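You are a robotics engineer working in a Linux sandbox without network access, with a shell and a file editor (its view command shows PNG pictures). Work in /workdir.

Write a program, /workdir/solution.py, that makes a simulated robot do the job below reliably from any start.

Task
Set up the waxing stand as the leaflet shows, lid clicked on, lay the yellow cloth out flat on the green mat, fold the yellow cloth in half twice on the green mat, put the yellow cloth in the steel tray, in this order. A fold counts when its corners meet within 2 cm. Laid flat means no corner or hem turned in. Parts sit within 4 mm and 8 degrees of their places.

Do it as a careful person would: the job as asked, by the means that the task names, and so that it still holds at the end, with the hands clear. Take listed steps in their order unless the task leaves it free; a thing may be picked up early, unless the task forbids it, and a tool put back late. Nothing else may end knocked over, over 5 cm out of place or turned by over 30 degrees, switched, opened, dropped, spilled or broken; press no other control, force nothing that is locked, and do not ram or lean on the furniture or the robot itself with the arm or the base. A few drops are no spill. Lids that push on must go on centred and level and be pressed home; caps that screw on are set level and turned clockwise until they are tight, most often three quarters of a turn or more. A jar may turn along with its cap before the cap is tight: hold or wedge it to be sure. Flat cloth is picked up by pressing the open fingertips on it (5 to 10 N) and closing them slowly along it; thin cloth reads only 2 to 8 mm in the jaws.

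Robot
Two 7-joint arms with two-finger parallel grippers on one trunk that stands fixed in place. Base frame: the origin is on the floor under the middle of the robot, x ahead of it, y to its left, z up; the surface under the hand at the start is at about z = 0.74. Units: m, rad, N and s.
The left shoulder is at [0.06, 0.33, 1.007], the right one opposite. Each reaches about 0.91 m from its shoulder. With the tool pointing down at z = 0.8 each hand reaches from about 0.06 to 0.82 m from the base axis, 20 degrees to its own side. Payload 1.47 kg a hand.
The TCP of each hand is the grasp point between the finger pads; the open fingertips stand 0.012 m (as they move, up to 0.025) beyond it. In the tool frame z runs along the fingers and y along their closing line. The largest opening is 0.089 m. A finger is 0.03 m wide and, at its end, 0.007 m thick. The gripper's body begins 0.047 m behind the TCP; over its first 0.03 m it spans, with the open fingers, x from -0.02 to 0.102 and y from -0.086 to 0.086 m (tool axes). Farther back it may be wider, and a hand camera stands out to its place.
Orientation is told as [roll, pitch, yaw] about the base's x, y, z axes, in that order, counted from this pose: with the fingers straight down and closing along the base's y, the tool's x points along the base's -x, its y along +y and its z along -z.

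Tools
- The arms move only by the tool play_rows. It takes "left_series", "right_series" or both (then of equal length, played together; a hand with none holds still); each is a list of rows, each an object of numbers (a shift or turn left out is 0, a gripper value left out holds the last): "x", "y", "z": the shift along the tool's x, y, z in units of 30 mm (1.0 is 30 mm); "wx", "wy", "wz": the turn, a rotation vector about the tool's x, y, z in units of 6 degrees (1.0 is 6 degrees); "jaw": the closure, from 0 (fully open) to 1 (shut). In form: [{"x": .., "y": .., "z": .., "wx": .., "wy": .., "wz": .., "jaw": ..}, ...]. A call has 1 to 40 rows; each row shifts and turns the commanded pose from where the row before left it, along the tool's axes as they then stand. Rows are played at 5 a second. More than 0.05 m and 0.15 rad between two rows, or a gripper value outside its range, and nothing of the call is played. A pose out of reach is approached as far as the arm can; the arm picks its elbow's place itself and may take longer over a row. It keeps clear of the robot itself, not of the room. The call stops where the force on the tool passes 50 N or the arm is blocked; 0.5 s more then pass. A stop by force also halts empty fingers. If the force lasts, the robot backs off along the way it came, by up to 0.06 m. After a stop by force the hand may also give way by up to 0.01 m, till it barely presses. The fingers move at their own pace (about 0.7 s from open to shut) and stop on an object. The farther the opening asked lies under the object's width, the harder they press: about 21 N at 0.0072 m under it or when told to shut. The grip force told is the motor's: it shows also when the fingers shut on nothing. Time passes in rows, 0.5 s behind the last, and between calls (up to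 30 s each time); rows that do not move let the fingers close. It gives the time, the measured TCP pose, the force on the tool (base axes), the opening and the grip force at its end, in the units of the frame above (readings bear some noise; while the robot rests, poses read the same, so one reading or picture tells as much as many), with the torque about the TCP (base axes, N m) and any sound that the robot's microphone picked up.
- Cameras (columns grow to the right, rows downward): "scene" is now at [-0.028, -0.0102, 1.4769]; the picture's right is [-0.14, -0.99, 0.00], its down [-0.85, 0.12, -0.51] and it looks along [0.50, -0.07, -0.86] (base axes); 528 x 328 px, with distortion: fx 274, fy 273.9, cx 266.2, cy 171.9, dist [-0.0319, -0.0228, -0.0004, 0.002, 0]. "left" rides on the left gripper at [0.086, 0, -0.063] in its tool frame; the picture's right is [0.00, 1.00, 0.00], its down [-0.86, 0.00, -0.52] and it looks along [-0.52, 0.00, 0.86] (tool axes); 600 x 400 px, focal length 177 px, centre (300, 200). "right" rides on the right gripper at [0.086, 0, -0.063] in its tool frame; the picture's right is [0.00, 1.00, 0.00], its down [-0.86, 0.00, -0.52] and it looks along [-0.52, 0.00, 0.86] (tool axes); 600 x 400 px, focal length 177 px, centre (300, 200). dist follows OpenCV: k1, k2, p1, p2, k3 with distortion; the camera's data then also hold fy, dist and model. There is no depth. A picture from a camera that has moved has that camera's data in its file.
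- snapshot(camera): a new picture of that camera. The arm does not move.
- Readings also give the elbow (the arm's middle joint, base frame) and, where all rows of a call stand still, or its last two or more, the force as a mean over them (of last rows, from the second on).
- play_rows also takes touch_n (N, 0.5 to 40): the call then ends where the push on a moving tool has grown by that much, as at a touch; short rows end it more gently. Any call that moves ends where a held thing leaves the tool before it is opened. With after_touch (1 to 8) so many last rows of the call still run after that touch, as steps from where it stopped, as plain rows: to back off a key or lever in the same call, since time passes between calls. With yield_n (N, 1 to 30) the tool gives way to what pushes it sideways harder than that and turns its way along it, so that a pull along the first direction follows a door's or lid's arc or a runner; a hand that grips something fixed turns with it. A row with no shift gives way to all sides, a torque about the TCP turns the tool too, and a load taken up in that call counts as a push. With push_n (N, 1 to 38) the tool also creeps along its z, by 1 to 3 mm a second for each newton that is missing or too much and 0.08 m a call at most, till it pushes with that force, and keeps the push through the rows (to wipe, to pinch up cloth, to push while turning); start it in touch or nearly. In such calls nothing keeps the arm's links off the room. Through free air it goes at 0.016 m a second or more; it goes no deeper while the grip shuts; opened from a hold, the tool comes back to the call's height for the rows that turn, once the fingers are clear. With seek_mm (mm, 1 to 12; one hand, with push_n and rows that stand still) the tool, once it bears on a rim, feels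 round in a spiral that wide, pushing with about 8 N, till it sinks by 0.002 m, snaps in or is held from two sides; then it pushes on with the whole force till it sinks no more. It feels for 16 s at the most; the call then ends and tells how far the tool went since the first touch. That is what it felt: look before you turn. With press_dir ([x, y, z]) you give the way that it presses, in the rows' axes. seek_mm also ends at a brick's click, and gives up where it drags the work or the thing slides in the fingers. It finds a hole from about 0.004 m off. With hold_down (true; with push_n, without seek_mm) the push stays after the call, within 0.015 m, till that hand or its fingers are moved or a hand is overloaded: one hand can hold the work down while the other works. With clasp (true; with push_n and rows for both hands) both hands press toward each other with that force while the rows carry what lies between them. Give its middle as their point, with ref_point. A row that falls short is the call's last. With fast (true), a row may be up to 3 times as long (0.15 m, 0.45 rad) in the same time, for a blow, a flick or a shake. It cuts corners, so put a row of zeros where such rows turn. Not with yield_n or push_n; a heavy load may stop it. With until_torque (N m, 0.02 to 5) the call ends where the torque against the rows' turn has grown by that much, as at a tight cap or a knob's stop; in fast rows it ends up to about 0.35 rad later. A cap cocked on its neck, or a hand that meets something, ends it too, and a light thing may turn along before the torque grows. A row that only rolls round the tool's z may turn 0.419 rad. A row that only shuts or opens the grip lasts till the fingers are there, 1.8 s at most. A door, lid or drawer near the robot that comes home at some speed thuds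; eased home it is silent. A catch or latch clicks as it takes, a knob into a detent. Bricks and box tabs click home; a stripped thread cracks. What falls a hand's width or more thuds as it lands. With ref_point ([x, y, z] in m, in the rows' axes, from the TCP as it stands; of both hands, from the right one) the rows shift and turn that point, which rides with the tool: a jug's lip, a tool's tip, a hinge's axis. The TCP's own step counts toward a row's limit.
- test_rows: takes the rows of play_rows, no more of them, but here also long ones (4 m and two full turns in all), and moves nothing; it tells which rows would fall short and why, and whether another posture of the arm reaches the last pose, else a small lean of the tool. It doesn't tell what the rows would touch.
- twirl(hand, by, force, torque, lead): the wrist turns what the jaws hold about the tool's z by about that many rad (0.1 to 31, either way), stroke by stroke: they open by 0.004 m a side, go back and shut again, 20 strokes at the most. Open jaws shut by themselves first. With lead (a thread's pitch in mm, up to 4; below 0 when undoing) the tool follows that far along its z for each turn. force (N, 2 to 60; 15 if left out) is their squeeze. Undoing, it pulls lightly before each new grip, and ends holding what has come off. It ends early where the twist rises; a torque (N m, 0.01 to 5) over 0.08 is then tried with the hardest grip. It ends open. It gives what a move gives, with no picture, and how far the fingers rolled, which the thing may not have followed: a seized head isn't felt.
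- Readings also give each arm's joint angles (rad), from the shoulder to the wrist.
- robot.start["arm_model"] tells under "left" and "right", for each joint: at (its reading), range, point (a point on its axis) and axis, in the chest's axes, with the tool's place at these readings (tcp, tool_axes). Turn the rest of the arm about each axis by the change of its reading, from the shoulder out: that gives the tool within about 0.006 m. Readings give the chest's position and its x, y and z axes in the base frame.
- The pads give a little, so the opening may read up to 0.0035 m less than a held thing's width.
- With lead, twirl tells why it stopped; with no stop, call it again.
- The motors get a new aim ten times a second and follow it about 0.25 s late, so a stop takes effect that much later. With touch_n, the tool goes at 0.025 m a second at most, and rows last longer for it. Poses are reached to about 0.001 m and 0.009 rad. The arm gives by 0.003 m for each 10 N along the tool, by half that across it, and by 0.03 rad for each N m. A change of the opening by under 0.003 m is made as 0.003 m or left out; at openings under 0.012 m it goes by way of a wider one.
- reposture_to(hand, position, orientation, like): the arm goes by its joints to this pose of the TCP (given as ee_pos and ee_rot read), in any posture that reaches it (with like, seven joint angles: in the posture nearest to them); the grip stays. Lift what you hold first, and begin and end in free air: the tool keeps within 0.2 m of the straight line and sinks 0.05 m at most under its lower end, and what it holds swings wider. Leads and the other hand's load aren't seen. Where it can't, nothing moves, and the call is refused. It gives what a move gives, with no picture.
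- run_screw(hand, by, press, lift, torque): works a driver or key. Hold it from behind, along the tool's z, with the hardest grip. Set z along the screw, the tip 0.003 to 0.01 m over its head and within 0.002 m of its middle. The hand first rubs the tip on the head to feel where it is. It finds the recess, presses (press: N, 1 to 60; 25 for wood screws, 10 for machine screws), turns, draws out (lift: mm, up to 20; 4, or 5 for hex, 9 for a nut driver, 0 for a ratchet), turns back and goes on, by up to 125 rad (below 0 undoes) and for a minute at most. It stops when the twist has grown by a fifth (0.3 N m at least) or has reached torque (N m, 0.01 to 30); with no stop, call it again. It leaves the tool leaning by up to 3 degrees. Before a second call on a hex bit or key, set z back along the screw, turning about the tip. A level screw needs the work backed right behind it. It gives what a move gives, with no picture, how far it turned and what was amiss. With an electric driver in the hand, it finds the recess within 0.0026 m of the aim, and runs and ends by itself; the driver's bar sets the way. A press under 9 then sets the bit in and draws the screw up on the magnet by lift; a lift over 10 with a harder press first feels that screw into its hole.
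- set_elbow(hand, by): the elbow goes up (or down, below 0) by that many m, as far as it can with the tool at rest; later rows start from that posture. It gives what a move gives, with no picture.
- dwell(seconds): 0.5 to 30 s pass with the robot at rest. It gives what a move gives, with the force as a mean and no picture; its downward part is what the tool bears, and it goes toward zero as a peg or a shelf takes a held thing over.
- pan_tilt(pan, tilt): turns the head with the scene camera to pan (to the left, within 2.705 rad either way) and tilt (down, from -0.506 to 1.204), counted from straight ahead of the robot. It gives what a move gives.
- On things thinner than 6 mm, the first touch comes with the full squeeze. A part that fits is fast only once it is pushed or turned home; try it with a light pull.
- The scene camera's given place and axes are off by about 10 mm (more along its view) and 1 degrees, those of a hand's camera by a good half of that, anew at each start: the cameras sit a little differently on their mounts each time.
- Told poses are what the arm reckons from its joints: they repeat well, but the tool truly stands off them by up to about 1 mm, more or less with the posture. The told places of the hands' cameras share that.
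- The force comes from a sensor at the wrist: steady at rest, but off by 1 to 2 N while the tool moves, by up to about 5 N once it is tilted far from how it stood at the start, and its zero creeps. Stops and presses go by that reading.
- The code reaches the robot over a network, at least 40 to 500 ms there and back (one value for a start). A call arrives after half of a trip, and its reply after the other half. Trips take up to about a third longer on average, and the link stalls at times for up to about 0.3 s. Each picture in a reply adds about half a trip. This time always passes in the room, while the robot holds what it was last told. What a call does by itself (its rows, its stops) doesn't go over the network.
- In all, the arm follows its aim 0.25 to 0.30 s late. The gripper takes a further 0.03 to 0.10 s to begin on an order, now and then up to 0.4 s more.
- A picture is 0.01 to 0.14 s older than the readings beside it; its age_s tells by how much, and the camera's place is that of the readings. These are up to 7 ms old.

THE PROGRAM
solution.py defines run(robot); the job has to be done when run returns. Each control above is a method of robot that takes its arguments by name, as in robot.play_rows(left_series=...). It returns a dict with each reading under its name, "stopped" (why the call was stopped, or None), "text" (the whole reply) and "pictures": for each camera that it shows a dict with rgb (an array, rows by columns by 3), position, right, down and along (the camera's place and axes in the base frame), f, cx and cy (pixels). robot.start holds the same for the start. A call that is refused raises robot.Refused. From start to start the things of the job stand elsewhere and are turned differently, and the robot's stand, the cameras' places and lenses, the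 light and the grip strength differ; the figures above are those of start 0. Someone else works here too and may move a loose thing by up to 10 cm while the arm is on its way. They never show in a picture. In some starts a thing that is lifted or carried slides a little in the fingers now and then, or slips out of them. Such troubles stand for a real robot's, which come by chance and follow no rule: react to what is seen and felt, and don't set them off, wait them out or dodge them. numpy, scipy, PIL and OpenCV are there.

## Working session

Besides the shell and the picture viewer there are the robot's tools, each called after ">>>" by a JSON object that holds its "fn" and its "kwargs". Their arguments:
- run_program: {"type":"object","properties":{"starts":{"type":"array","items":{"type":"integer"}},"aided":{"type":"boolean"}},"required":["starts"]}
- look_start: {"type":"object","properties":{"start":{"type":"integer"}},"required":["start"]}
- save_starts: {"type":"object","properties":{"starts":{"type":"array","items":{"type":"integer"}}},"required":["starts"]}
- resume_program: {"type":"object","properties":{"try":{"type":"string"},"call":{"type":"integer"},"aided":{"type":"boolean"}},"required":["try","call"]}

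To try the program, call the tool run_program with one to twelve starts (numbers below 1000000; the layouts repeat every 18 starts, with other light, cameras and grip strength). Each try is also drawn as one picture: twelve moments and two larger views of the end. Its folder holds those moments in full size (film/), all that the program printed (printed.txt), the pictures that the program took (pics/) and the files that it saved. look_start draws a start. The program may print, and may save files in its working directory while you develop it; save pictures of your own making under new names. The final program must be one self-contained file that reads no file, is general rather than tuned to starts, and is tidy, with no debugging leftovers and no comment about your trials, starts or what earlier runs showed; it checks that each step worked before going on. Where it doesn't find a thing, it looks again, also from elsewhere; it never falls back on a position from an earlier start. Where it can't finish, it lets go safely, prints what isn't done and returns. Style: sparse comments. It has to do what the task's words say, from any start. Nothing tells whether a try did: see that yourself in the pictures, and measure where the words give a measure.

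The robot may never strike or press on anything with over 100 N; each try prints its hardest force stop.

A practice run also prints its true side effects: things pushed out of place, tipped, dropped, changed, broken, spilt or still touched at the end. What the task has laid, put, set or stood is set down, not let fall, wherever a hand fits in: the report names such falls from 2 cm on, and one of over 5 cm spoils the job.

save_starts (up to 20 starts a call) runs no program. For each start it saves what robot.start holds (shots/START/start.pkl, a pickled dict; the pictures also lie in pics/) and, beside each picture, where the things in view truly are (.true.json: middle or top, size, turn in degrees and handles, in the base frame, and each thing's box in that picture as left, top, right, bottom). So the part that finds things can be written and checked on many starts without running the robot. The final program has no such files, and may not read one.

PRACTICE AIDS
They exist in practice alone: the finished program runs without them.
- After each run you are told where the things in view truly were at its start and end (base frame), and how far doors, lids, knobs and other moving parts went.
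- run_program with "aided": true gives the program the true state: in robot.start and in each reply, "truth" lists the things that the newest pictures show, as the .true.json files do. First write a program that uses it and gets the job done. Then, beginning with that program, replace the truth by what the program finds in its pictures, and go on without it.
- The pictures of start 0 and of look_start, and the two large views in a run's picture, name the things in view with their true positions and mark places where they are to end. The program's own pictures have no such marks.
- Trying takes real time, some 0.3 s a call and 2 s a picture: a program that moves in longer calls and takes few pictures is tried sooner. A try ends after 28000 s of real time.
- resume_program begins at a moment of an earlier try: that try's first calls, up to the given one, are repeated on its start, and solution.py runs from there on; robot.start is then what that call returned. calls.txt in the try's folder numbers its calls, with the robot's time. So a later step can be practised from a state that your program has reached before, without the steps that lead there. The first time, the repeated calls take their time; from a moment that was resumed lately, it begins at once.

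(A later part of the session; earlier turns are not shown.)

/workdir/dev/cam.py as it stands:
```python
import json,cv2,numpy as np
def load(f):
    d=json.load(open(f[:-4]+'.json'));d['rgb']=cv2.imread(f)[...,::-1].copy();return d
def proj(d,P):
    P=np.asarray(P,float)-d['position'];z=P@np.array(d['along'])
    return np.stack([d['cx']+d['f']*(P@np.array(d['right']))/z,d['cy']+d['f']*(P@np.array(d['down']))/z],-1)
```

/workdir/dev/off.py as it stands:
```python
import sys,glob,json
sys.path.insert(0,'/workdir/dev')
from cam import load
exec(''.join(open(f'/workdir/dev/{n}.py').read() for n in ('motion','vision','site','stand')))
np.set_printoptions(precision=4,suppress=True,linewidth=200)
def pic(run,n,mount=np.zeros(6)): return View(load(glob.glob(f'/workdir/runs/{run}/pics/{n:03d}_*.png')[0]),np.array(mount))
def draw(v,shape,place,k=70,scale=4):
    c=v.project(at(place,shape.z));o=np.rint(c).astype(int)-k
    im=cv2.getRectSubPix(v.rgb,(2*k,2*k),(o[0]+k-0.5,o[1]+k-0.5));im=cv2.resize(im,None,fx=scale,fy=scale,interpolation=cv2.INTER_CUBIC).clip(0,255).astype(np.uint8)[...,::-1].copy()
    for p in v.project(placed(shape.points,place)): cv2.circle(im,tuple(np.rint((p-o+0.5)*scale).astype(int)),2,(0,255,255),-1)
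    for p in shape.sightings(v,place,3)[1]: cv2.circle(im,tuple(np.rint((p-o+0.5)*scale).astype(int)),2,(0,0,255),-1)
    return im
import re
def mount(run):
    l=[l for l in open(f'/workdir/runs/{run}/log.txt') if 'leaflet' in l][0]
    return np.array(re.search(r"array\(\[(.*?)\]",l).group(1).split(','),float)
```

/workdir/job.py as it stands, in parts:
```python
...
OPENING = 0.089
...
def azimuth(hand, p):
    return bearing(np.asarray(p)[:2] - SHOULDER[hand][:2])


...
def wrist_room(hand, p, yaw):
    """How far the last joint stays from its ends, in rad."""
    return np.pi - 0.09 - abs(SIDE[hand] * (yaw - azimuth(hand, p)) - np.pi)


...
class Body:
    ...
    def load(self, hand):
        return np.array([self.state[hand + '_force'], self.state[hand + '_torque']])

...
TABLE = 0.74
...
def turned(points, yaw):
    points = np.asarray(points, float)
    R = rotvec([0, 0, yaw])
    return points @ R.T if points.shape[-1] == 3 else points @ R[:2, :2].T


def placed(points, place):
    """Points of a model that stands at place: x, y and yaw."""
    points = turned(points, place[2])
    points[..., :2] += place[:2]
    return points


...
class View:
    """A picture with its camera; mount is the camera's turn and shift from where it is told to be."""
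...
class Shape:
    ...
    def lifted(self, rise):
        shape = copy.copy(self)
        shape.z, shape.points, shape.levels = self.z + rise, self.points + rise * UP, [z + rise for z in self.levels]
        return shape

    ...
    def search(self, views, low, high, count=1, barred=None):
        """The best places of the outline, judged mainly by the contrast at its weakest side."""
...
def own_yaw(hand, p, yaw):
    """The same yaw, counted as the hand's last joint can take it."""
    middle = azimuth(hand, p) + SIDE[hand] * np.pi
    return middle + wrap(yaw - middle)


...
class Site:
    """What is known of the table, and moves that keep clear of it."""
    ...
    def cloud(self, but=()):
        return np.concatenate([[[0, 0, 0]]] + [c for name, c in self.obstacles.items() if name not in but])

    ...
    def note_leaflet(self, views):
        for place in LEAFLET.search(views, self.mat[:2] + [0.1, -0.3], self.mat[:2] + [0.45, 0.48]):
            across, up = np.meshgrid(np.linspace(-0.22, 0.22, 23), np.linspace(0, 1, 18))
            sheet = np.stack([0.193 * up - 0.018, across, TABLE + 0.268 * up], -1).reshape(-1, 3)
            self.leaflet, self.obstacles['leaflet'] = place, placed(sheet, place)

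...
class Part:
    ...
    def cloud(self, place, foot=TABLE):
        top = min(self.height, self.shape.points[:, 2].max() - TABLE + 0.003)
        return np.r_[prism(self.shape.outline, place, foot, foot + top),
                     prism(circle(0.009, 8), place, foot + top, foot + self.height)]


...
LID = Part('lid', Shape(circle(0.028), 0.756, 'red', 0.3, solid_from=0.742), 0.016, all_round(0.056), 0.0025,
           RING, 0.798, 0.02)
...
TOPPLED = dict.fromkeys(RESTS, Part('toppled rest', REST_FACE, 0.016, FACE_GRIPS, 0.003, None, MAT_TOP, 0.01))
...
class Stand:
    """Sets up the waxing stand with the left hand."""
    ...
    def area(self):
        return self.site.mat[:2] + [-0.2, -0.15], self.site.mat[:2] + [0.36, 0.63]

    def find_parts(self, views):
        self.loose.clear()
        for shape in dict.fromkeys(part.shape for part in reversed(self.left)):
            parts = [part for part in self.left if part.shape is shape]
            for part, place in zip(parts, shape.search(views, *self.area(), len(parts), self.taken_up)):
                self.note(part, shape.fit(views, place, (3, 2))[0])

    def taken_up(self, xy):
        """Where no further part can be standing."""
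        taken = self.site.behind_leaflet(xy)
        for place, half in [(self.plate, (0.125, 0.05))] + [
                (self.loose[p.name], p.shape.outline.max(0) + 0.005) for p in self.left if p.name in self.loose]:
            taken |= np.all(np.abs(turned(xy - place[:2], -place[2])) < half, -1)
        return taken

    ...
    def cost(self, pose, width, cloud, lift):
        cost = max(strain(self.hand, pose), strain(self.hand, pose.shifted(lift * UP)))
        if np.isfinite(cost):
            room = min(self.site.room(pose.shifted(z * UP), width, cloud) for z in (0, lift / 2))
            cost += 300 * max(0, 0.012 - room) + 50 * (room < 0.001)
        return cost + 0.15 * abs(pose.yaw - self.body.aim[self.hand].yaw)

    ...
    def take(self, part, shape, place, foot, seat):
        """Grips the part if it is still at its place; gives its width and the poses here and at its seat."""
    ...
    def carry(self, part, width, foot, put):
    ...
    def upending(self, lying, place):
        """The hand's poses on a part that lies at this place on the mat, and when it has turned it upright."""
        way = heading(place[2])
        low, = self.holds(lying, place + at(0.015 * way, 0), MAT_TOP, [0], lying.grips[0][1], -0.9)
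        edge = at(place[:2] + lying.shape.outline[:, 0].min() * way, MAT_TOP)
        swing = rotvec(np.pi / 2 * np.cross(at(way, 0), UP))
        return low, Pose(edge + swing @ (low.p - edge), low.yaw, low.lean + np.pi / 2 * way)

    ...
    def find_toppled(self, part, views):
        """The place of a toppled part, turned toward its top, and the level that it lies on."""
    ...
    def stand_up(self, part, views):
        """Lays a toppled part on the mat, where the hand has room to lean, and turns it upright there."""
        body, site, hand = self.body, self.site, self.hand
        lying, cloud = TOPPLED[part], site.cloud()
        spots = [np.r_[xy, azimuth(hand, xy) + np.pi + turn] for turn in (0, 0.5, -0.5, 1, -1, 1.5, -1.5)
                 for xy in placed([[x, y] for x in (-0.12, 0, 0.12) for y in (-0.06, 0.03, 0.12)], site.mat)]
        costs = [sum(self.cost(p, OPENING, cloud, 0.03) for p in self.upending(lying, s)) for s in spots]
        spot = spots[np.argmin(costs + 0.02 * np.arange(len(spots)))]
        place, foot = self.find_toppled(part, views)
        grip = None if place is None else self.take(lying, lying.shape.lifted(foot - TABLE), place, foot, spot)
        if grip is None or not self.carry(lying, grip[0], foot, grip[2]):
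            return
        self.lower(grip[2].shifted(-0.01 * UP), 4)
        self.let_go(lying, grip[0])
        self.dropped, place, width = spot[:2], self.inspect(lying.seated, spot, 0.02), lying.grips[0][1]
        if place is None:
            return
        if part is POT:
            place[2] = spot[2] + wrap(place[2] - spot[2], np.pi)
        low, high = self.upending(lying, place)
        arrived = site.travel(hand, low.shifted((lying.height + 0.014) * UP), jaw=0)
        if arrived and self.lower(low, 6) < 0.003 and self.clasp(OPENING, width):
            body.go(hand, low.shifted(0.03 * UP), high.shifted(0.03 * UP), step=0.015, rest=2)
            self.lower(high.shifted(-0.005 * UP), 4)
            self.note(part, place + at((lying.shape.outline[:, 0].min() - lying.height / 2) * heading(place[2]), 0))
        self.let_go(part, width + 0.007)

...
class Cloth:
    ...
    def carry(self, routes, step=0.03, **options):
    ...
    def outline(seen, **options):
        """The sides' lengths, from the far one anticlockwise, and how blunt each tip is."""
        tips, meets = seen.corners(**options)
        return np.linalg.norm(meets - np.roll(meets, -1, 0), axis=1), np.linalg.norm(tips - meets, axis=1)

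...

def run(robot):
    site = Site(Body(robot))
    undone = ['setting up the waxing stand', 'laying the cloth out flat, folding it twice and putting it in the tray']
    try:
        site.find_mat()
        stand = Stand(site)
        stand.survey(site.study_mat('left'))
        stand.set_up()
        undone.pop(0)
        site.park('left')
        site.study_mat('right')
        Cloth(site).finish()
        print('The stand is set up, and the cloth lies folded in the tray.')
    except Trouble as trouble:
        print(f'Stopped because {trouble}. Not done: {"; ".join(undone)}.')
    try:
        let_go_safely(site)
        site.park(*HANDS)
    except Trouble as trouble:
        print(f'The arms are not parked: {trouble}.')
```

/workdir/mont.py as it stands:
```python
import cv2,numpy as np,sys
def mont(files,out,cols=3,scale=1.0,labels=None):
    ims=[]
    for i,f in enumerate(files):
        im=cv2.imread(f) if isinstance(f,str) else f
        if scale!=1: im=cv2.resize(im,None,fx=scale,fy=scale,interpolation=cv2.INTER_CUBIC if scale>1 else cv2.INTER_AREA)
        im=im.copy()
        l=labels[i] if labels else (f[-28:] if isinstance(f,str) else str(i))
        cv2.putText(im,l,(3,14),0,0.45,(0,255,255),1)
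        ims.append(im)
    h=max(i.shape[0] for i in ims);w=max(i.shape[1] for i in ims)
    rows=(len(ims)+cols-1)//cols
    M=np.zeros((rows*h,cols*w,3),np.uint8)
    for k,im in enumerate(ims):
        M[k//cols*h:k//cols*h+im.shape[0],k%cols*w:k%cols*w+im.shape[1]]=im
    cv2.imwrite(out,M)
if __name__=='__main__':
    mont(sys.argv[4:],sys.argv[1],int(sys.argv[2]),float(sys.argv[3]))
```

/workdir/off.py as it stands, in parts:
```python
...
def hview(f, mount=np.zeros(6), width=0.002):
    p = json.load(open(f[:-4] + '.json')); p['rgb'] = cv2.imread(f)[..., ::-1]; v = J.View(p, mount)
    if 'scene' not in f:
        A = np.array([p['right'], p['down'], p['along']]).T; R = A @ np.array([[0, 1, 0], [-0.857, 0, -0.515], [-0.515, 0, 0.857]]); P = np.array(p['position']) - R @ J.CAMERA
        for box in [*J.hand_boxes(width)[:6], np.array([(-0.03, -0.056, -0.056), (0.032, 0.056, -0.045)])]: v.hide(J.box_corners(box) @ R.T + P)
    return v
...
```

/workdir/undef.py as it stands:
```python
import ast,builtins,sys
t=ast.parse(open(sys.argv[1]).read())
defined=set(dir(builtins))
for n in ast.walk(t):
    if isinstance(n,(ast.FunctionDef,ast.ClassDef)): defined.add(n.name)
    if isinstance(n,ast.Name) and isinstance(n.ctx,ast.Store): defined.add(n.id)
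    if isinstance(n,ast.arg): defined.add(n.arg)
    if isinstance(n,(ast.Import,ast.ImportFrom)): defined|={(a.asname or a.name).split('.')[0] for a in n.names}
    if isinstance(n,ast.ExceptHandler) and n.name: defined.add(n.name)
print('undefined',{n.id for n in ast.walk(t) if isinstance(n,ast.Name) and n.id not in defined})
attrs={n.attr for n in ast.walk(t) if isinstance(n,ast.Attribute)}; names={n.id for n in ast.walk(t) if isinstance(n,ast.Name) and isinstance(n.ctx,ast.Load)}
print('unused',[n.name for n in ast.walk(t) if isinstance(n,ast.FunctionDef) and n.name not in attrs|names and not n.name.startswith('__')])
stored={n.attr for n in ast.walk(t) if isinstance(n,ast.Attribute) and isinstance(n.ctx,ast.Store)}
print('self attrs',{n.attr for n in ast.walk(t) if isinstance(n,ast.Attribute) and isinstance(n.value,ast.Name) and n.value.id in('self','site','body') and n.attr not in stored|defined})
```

>>> {"fn": "resume_program", "kwargs": {"try": "123_start174", "call": 47}}

```text
start 174: the program crashed; ended at 104 s after 12 calls; force stops 0; side effects: none; picture: runs/126_start174/film.png
truly, at the start (base frame, m): wax pot middle [0.582, 0.282, 0.769], turned 9.0 degrees; felt dauber middle [0.607, 0.411, 0.777], turned -156.0 degrees; billet rest middle [0.574, 0.196, 0.767], turned 105.0 degrees; billet rest middle [0.786, 0.067, 0.767], turned 92.0 degrees; sample billet middle [0.707, 0.271, 0.752], turned -21.0 degrees; pot lid middle [0.728, 0.413, 0.748], turned -49.0 degrees; yellow cloth middle [0.616, -0.408, 0.763], its own corners [[0.575, -0.395, 0.745], [0.622, -0.512, 0.774], [0.632, -0.426, 0.775], [0.647, -0.272, 0.741]], 28% lying open; green mat top [0.535, -0.055, 0.743], turned -90.0 degrees; wax tray top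 [0.592, -0.426, 0.744], turned -53.0 degrees; steel tray middle [0.592, -0.426, 0.752], turned -53.0 degrees
truly, at the end (base frame, m): wax pot middle [0.581, 0.332, 0.765], turned 99.0 degrees; felt dauber middle [0.607, 0.411, 0.777], turned -156.0 degrees; billet rest middle [0.574, 0.196, 0.767], turned 105.0 degrees; billet rest middle [0.786, 0.067, 0.767], turned 92.0 degrees; sample billet middle [0.707, 0.271, 0.752], turned -21.0 degrees; pot lid middle [0.728, 0.413, 0.748], turned -49.0 degrees; yellow cloth middle [0.616, -0.408, 0.763], its own corners [[0.575, -0.395, 0.745], [0.622, -0.512, 0.774], [0.632, -0.426, 0.775], [0.647, -0.272, 0.741]], 28% lying open; green mat top [0.535, -0.055, 0.743], turned -90.0 degrees; wax tray top [0.592, -0.426, 0.744], turned -53.0 degrees; leaflet middle [0.902, 0.32, 0.873], turned -91.0 degrees; steel tray middle [0.592, -0.426, 0.752], turned -53.0 degrees
102 inspect [0.58414906 0.33494448 0.15204412] 0.0888 [0.655 0.381 0.873] [0. 0.]
104 toward_mouth [0.58414906 0.33494448 6.43522942] 0.0888 [0.555 0.352 0.847] [0. 0.]
Traceback (most recent call last):
  File "solution.py", line 1918, in run
    stand.fit(POT)
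    ~~~~~~~~~^^^^^
  File "solution.py", line 1023, in fit
    shape, place, foot = misplaced or (part.shape, self.locate(part), TABLE)
                                                   ~~~~~~~~~~~^^^^^^
  File "solution.py", line 1916, in wrapped
    r = f(*a, **k); print(round(site.body.state['clock']), name, r if name != 'take' else r and r[0], site.body.width('left'), site.body.aim['left'].p.round(3), site.body.aim['left'].lean.round(2)); return r
  File "solution.py", line 821, in locate
    self.stand_up(missing, views)
    ~~~~~~~~~~~~~^^^^^^^^^^^^^^^^
  File "solution.py", line 1001, in stand_up
    grip = None if place is None else self.take(lying, lying.shape.lifted(foot - TABLE), place, foot, spot)
                                      ~~~~~~~~~^^^^^^^^^^^^^^^^^^^^^^^^^^^^^^^^^^^^^^^^^^^^^^^^^^^^^^^^^^^^
  File "solution.py", line 1916, in wrapped
    r = f(*a, **k); print(round(site.body.state['clock']), name, r if name != 'take' else r and r[0], site.body.width('left'), site.body.aim['left'].p.round(3), site.body.aim['left'].lean.round(2)); return r
  File "solution.py", line 864, in take
    width, gap, take, put = self.plan(part, place, foot, seat)
                            ~~~~~~~~~^^^^^^^^^^^^^^^^^^^^^^^^^
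  File "solution.py", line 858, in plan
    raise Trouble(f'the {part.name} is out of reach')
<run_path>.Trouble: the toppled pot is out of reach
```

```bash
cd /workdir && python3 - <<'E'
s=open('job.py').read()
i=s.index("        lying, cloud = TOPPLED[part], site.cloud()\n"); j=s.index("        if grip is None or not self.carry(lying")
s=s[:i]+'''        lying, cloud, (place, foot) = TOPPLED[part], site.cloud(), self.find_toppled(part, views)
        if place is None:
            return
        spots = [np.r_[xy, azimuth(hand, xy) + np.pi + turn] for turn in (0, 0.5, -0.5, 1, -1, 1.5, -1.5)
                 for xy in placed([[x, y] for x in (-0.12, 0, 0.12) for y in (-0.06, 0.03, 0.12)], site.mat)]
        spots = [s for s in spots if any(min(wrist_room(hand, p, own_yaw(hand, p, p[2] + g[0])) for p in (place, s)) > 0.2
                                         for g in lying.grips)]
        costs = [sum(self.cost(p, OPENING, cloud, 0.03) for p in self.upending(lying, s)) for s in spots]
        spot = spots[np.argmin(costs + 0.02 * np.arange(len(spots)))]
        grip = self.take(lying, lying.shape.lifted(foot - TABLE), place, foot, spot)
'''+s[j:]
s=s.replace('''        spots = [s for s in spots if any(min(wrist_room(hand, p, own_yaw(hand, p, p[2] + g[0])) for p in (place, s)) > 0.2
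                                         for g in lying.grips)]
''','''        spots = [s for s in spots if any(
            min(wrist_room(hand, p, own_yaw(hand, p, p[2] + g[0])) for p in (place, s)) > 0.2 for g in lying.grips)]
''')
open('job.py','w').write(s)
t=open('solution.py').read(); test=t[t.rindex('def run(robot)'):]
open('solution.py','w').write(s+'\n\n'+test)
E
python3 undef.py job.py; awk 'length>120' job.py; grep -n "^def wrist_room" -A4 job.py; grep -n "^def azimuth" -A3 job.py
```

```text
undefined set()
unused ['run']
self attrs set()
134:def wrist_room(hand, p, yaw):
135-    """How far the last joint stays from its ends, in rad."""
136-    return np.pi - 0.09 - abs(SIDE[hand] * (yaw - azimuth(hand, p)) - np.pi)
137-
138-
122:def azimuth(hand, p):
123-    return bearing(np.asarray(p)[:2] - SHOULDER[hand][:2])
124-
125-
```

>>> {"fn": "resume_program", "kwargs": {"try": "123_start174", "call": 47}}

```text
start 174: the program crashed; ended at 152 s after 50 calls; force stops 0; side effects: none; picture: runs/127_start174/film.png
truly, at the start (base frame, m): wax pot middle [0.582, 0.282, 0.769], turned 9.0 degrees; felt dauber middle [0.607, 0.411, 0.777], turned -156.0 degrees; billet rest middle [0.574, 0.196, 0.767], turned 105.0 degrees; billet rest middle [0.786, 0.067, 0.767], turned 92.0 degrees; sample billet middle [0.707, 0.271, 0.752], turned -21.0 degrees; pot lid middle [0.728, 0.413, 0.748], turned -49.0 degrees; yellow cloth middle [0.616, -0.408, 0.763], its own corners [[0.575, -0.395, 0.745], [0.622, -0.512, 0.774], [0.632, -0.426, 0.775], [0.647, -0.272, 0.741]], 28% lying open; green mat top [0.535, -0.055, 0.743], turned -90.0 degrees; wax tray top [0.592, -0.426, 0.744], turned -53.0 degrees; steel tray middle [0.592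, -0.426, 0.752], turned -53.0 degrees
truly, at the end (base frame, m): wax pot middle [0.581, 0.332, 0.765], turned 99.0 degrees; felt dauber middle [0.607, 0.411, 0.777], turned -156.0 degrees; billet rest middle [0.574, 0.196, 0.767], turned 105.0 degrees; billet rest middle [0.786, 0.067, 0.767], turned 92.0 degrees; sample billet middle [0.707, 0.271, 0.752], turned -21.0 degrees; pot lid middle [0.728, 0.413, 0.748], turned -49.0 degrees; yellow cloth middle [0.616, -0.408, 0.763], its own corners [[0.575, -0.395, 0.745], [0.622, -0.512, 0.774], [0.632, -0.426, 0.775], [0.647, -0.272, 0.741]], 28% lying open; green mat top [0.535, -0.055, 0.743], turned -90.0 degrees; wax tray top [0.592, -0.426, 0.744], turned -53.0 degrees; leaflet middle [0.902, 0.32, 0.873], turned -91.0 degrees; steel tray middle [0.592, -0.426, 0.752], turned -53.0 degrees
0.015761  ] 0.0888 [0.698 0.492 0.895] [0. 0.]
107 take None 0.0716 [0.727 0.413 0.833] [ 0. -0.]
109 inspect [0.72757929 0.41412019 0.05107894] 0.0888 [0.703 0.496 0.895] [0. 0.]
109 locate [0.72757929 0.41412019 0.05107894] 0.0888 [0.703 0.496 0.895] [0. 0.]
112 take None 0.0716 [0.728 0.414 0.833] [ 0. -0.]
114 inspect [0.72763531 0.41424881 0.03084794] 0.0888 [0.701 0.496 0.895] [0. 0.]
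114 locate [0.72763531 0.41424881 0.03084794] 0.0888 [0.701 0.496 0.895] [0. 0.]
117 take None 0.0716 [0.728 0.414 0.833] [ 0. -0.]
119 inspect [0.72779141 0.41422206 0.02286481] 0.0888 [0.703 0.497 0.895] [0. 0.]
119 locate [0.72779141 0.41422206 0.02286481] 0.0888 [0.703 0.497 0.895] [0. 0.]
122 take None 0.0716 [0.728 0.414 0.833] [ 0. -0.]
124 inspect [0.72718747 0.41380853 0.06177079] 0.0888 [0.684 0.488 0.895] [0. 0.]
124 locate [0.72718747 0.41380853 0.06177079] 0.0888 [0.684 0.488 0.895] [0. 0.]
127 take None 0.0716 [0.727 0.414 0.833] [ 0. -0.]
130 inspect [0.72716976 0.41367648 0.03424299] 0.0888 [0.68  0.485 0.895] [0. 0.]
130 locate [0.72716976 0.41367648 0.03424299] 0.0888 [0.68  0.485 0.895] [0. 0.]
132 take None 0.0716 [0.727 0.414 0.833] [ 0. -0.]
134 inspect [0.72705654 0.41362331 0.03585016] 0.0888 [0.682 0.487 0.895] [0. 0.]
134 locate [0.72705654 0.41362331 0.03585016] 0.0888 [0.682 0.487 0.895] [0. 0.]
137 take None 0.0716 [0.727 0.414 0.833] [ 0. -0.]
140 inspect [0.7271543  0.41359635 0.00269078] 0.0888 [0.681 0.487 0.895] [0. 0.]
140 locate [0.7271543  0.41359635 0.00269078] 0.0888 [0.681 0.487 0.895] [0. 0.]
142 take None 0.0716 [0.727 0.414 0.833] [ 0. -0.]
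144 inspect [0.72738783 0.41366824 0.02094866] 0.0888 [0.684 0.488 0.895] [0. 0.]
144 locate [0.72738783 0.41366824 0.02094866] 0.0888 [0.684 0.488 0.895] [0. 0.]
147 take None 0.0716 [0.727 0.414 0.833] [ 0. -0.]
150 inspect [0.72715636 0.41387145 0.0188371 ] 0.0888 [0.683 0.487 0.895] [0. 0.]
150 locate [0.72715636 0.41387145 0.0188371 ] 0.0888 [0.683 0.487 0.895] [0. 0.]
152 take None 0.0716 [0.727 0.414 0.833] [ 0. -0.]
Traceback (most recent call last):
  File "solution.py", line 1921, in run
    stand.fit(POT)
    ~~~~~~~~~^^^^^
  File "solution.py", line 1056, in fit
    raise Trouble(f'the {part.name} could not be set in')
<run_path>.Trouble: the pot could not be set in
```

```bash
cd /workdir && head -8 runs/127_start174/printed.txt; ls runs/127_start174/pics | grep png | tr '\n' ' '; echo; ls runs/126_start174/pics | grep png | tr '\n' ' '; cat > fp.py <<'E'
import off, plans, json, numpy as np, glob, pickle, sys
J=off.J
import job
mounts, mat, views = pickle.load(open('pot.pkl','rb'))
for run in ('126','127'):
    site=J.Site(None); site.mat=mat; site.mounts=mounts
    site.note_leaflet([J.View(*v) for v in views])
    fs=sorted(glob.glob(f'runs/{run}_start174/pics/*_left.png'))
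    fs=[f for f in fs if int(f[-12:-9])>0][:4]
    vs=[off.hview(f,mounts['left']) for f in fs]
    st=J.Stand(site); st.plate=np.array([0.42,0.28,-np.pi/2]); st.find_parts(vs)
    print(run,fs,site.leaflet,{k:v.round(3).tolist() for k,v in st.loose.items()})
    import copy
    for P in (J.LID,J.POT):
        for least in np.arange(0.1,1.5,0.05):
            T=copy.copy(P.shape); T.least=least
            if not T.search(vs,np.array([0.70,0.39]),np.array([0.75,0.44])): break
        print(P.name,least,P.shape.search(vs,*st.area(),3))
E
python3 fp.py
```

```text
104 inspect [0.72660924 0.41318292 0.015761  ] 0.0888 [0.698 0.492 0.895] [0. 0.]
104 locate [0.72660924 0.41318292 0.015761  ] 0.0888 [0.698 0.492 0.895] [0. 0.]
107 take None 0.0716 [0.727 0.413 0.833] [ 0. -0.]
109 inspect [0.72757929 0.41412019 0.05107894] 0.0888 [0.703 0.496 0.895] [0. 0.]
109 locate [0.72757929 0.41412019 0.05107894] 0.0888 [0.703 0.496 0.895] [0. 0.]
112 take None 0.0716 [0.728 0.414 0.833] [ 0. -0.]
114 inspect [0.72763531 0.41424881 0.03084794] 0.0888 [0.701 0.496 0.895] [0. 0.]
114 locate [0.72763531 0.41424881 0.03084794] 0.0888 [0.701 0.496 0.895] [0. 0.]
061_left.png 063_left.png 066_left.png 069_left.png 071_left.png 074_left.png 076_left.png 078_left.png 081_left.png 083_left.png 085_left.png 088_left.png 090_left.png 092_left.png 095_left.png 097_left.png 099_left.png 102_left.png 104_left.png 106_left.png 109_left.png 111_left.png 113_left.png 116_left.png 118_left.png 120_left.png 
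061_left.png 063_left.png 066_left.png 069_left.png 071_left.png 074_left.png 076_left.png 126 ['runs/126_start174/pics/061_left.png', 'runs/126_start174/pics/063_left.png', 'runs/126_start174/pics/066_left.png', 'runs/126_start174/pics/069_left.png'] [ 0.81484488  0.33001186 -0.03502753] {'billet': [0.708, 0.271, 2.771], 'first rest': [0.574, 0.197, 1.833], 'second rest': [0.786, 0.069, 1.623], 'dauber': [0.607, 0.413, 0.012], 'lid': [0.729, 0.414, 0.001]}
lid 0.6000000000000002 [array([0.72884488, 0.41301186, 0.        ])]
pot 0.30000000000000004 [array([0.71884488, 0.40501186, 0.        ])]
127 ['runs/127_start174/pics/061_left.png', 'runs/127_start174/pics/063_left.png', 'runs/127_start174/pics/066_left.png', 'runs/127_start174/pics/069_left.png'] [ 0.81484488  0.33001186 -0.03502753] {'billet': [0.708, 0.271, 2.771], 'first rest': [0.574, 0.197, 1.833], 'second rest': [0.786, 0.07, 1.635], 'dauber': [0.607, 0.413, 0.014], 'lid': [0.729, 0.414, 0.0], 'pot': [0.685, 0.399, -0.107]}
lid 0.6000000000000002 [array([0.72884488, 0.41301186, 0.        ])]
pot 0.30000000000000004 [array([0.71884488, 0.40501186, 0.        ])]
```

```bash
cd /workdir && python3 - <<'E'
s=open('job.py').read()
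i=s.index("        for place, half in [(self.plate, (0.125, 0.05))]"); j=s.index("            taken |= np.all(np.abs(turned(xy - place[:2]")
s=s[:i]+'''        found = [(self.loose[p.name], p.shape.outline.max(0) + (0.023 if p is LID else 0.005))
                 for p in self.left if p.name in self.loose]
        for place, half in [(self.plate, (0.125, 0.05))] + found:
'''+s[j:]
open('job.py','w').write(s)
t=open('solution.py').read(); test=t[t.rindex('def run(robot)'):]
open('solution.py','w').write(s+'\n\n'+test)
E
python3 undef.py job.py; awk 'length>120' job.py; head -3 plans.py; python3 fp.py | grep billet | cut -c250-
```

```text
undefined set()
unused ['run']
self attrs set()
import sys, glob, json, numpy as np, cv2
import job as J
from mont import mont
.574, 0.197, 1.833], 'second rest': [0.786, 0.069, 1.623], 'dauber': [0.607, 0.413, 0.012], 'lid': [0.729, 0.414, 0.001]}
.574, 0.197, 1.833], 'second rest': [0.786, 0.07, 1.635], 'dauber': [0.607, 0.413, 0.014], 'lid': [0.729, 0.414, 0.0]}
```

>>> {"fn": "resume_program", "kwargs": {"try": "123_start174", "call": 47}}

```text
start 174: the program ran to its end; ended at 184 s after 52 calls; force stops 0; side effects: none; picture: runs/128_start174/film.png
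truly, at the start (base frame, m): wax pot middle [0.582, 0.282, 0.769], turned 9.0 degrees; felt dauber middle [0.607, 0.411, 0.777], turned -156.0 degrees; billet rest middle [0.574, 0.196, 0.767], turned 105.0 degrees; billet rest middle [0.786, 0.067, 0.767], turned 92.0 degrees; sample billet middle [0.707, 0.271, 0.752], turned -21.0 degrees; pot lid middle [0.728, 0.413, 0.748], turned -49.0 degrees; yellow cloth middle [0.616, -0.408, 0.763], its own corners [[0.575, -0.395, 0.745], [0.622, -0.512, 0.774], [0.632, -0.426, 0.775], [0.647, -0.272, 0.741]], 28% lying open; green mat top [0.535, -0.055, 0.743], turned -90.0 degrees; wax tray top [0.592, -0.426, 0.744], turned -53.0 degrees; steel tray middle [0.592, -0.426, 0.752], turned -53.0 degrees
truly, at the end (base frame, m): wax pot middle [0.42, 0.366, 0.777], turned 133.0 degrees; felt dauber middle [0.607, 0.411, 0.777], turned -156.0 degrees; billet rest middle [0.574, 0.196, 0.767], turned 105.0 degrees; billet rest middle [0.786, 0.067, 0.767], turned 92.0 degrees; sample billet middle [0.707, 0.271, 0.752], turned -21.0 degrees; pot lid middle [0.728, 0.413, 0.748], turned -49.0 degrees; yellow cloth middle [0.616, -0.408, 0.763], its own corners [[0.575, -0.395, 0.745], [0.622, -0.512, 0.774], [0.632, -0.426, 0.775], [0.647, -0.272, 0.741]], 28% lying open; green mat top [0.535, -0.055, 0.743], turned -90.0 degrees; wax tray top [0.592, -0.426, 0.744], turned -53.0 degrees; steel tray middle [0.592, -0.426, 0.752], turned -53.0 degrees
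102 inspect [0.58448232 0.33484292 0.14932069] 0.0888 [0.652 0.378 0.873] [0. 0.]
104 toward_mouth [0.58448232 0.33484292 6.432506  ] 0.0888 [0.555 0.352 0.847] [0. 0.]
113 lower 0.0008593673395942414 0.0716 [0.583 0.335 0.773] [0.15 0.02]
116 clasp True 0.0491 [0.583 0.335 0.773] [0.15 0.02]
116 take 0.05 0.0491 [0.583 0.335 0.773] [0.15 0.02]
122 carry True 0.0491 [0.416 0.064 0.804] [-0.06  0.14]
126 lower 0.01315936733959433 0.0491 [0.416 0.063 0.779] [-0.06  0.13]
131 inspect [0.41654113 0.05902893 1.99516911] 0.0888 [ 0.45  -0.013  0.876] [0. 0.]
142 lower 0.00040562884097927743 0.0888 [0.407 0.08  0.777] [ 0.37 -0.82]
145 clasp True 0.0497 [0.407 0.08  0.777] [ 0.37 -0.82]
151 lower 0.033975655944121996 0.0484 [0.442 0.002 0.823] [-0.28  0.62]
159 inspect [0.4300172  0.03014842 0.00140312] 0.0884 [0.394 0.109 0.895] [0. 0.]
159 locate [0.4300172  0.03014842 0.00140312] 0.0884 [0.394 0.109 0.895] [0. 0.]
164 lower 4.543003395052203e-05 0.0716 [0.43  0.03  0.789] [ 0. -0.]
167 clasp True 0.0491 [0.43  0.03  0.789] [ 0. -0.]
167 take 0.05 0.0491 [0.43  0.03  0.789] [ 0. -0.]
173 carry True 0.0488 [0.42  0.365 0.845] [ 0. -0.]
178 lower 0.0024454300339505908 0.0488 [0.421 0.365 0.794] [-0. -0.]
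178 set_in True 0.0488 [0.421 0.365 0.794] [-0. -0.]
184 inspect [ 0.42068835  0.36579004 -0.02277476] 0.0888 [0.377 0.44  0.903] [0. 0.]
done
```

```bash
cd /workdir && P=runs/128_start174; ls $P/film | tr '\n' ' '; L=$(ls $P/pics/*_left.png | tail -4); python3 mont.py m1.png 3 0.8 $L $(ls $P/film/*.png | sed -n '8,12p'); tail -32 $P/calls.txt | tr '\n' ';'
```

```text
00_80s.png 01_89s.png 02_94s.png 03_110s.png 04_117s.png 05_125s.png 06_138s.png 07_145s.png 08_154s.png 09_173s.png 10_183s.png 11_184s.png 68 125.7 s play_rows;69 127.1 s play_rows;70 128.9 s play_rows;71 130.7 s play_rows;72 130.8 s snapshot;73 137.5 s play_rows;74 141.5 s play_rows;75 143.9 s play_rows;76 144.8 s play_rows;77 148.6 s play_rows;78 149.6 s play_rows;79 150.7 s play_rows;80 152.1 s play_rows;81 153.5 s play_rows;82 156.6 s play_rows;83 156.6 s snapshot;84 158.6 s play_rows;85 158.6 s snapshot;86 161.2 s play_rows;87 161.2 s snapshot;88 163.9 s play_rows;89 166.3 s play_rows;90 167.1 s play_rows;91 168.1 s play_rows;92 173.2 s play_rows;93 176.8 s play_rows;94 177.9 s play_rows;95 179.3 s play_rows;96 180.8 s play_rows;97 183.0 s play_rows;98 184.0 s set_elbow;99 184.1 s snapshot;
```

View /workdir/m1.png

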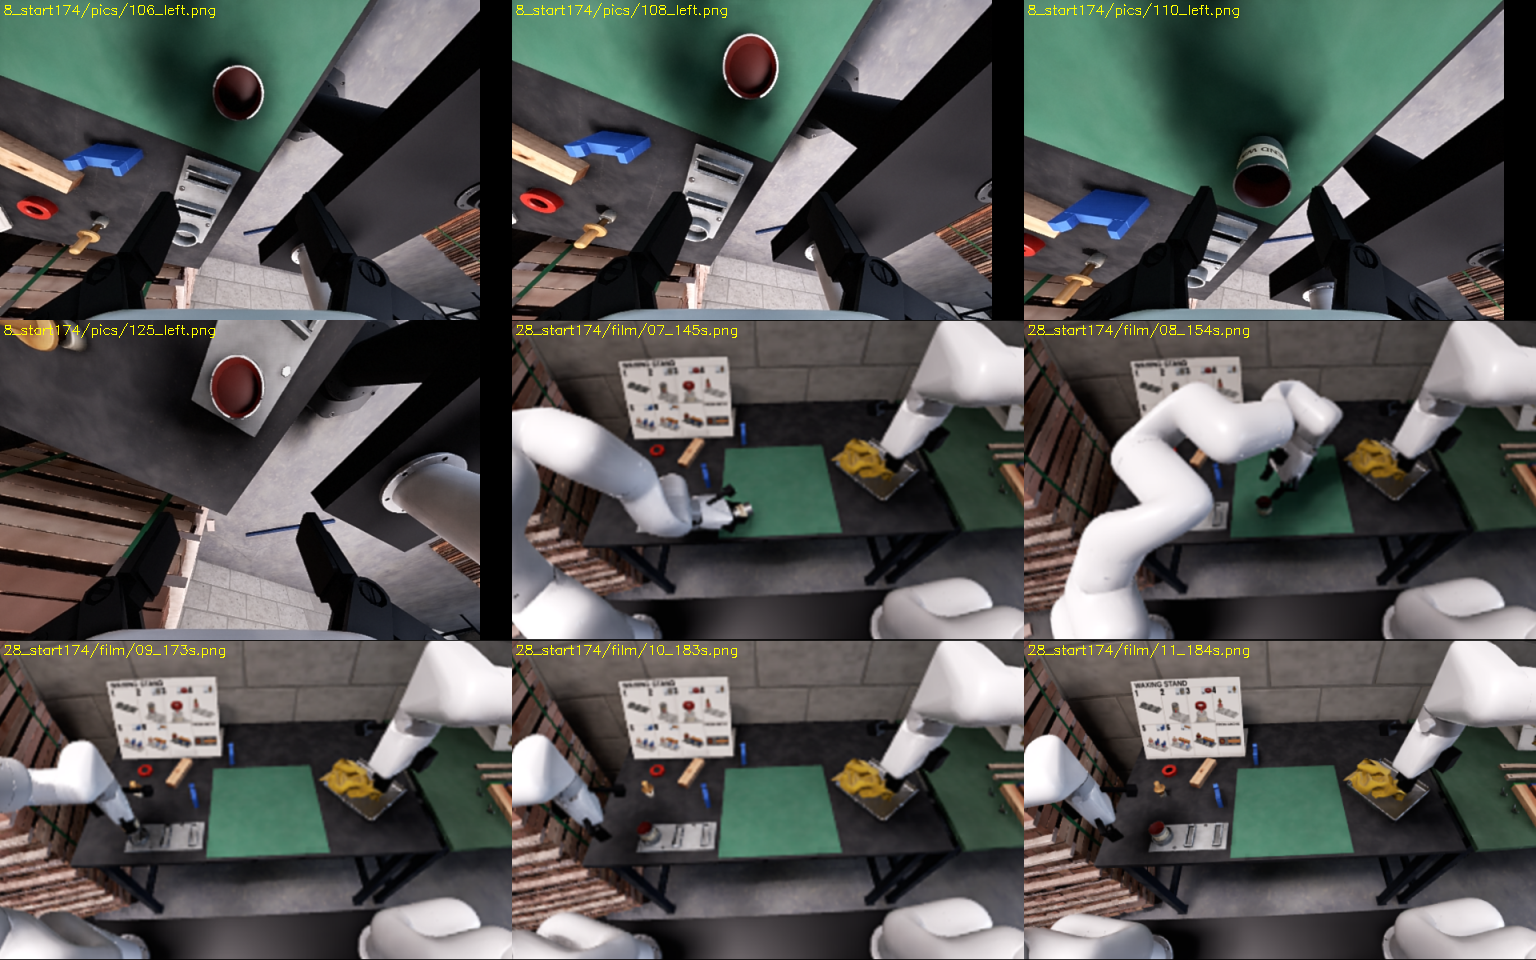

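```bash
cd /workdir && cp job.py solution.py && cp job.py job_v3.py && timeout 100 python3 mock.py 2>&1 | grep -v down | head -9; diff job_v2.py job.py | grep -c '^>' ; grep -n "LEAD" job.py; grep -c "pickle\|open(" solution.py
```

```text
flat True 1.023
 draw True anew True
 fold1 True
 fold1 True
 once True fold2 True
 twice True away False
 open True
 open True True 768
flat True 1.023
65
1070:LEAD = 0.003  # the last fold lies this far off the middle, as drawing the cloth into the tray pulls its upper half back
1653:                faults += [abs(a - b - LEAD) - 0.012 if hand == near else abs(a - b) - 0.019, gathered - width - 0.016]
1714:        hem, fold = seen.crossing(hem - LEAD * left, -ahead), seen.crossing(fold, ahead)
0
```

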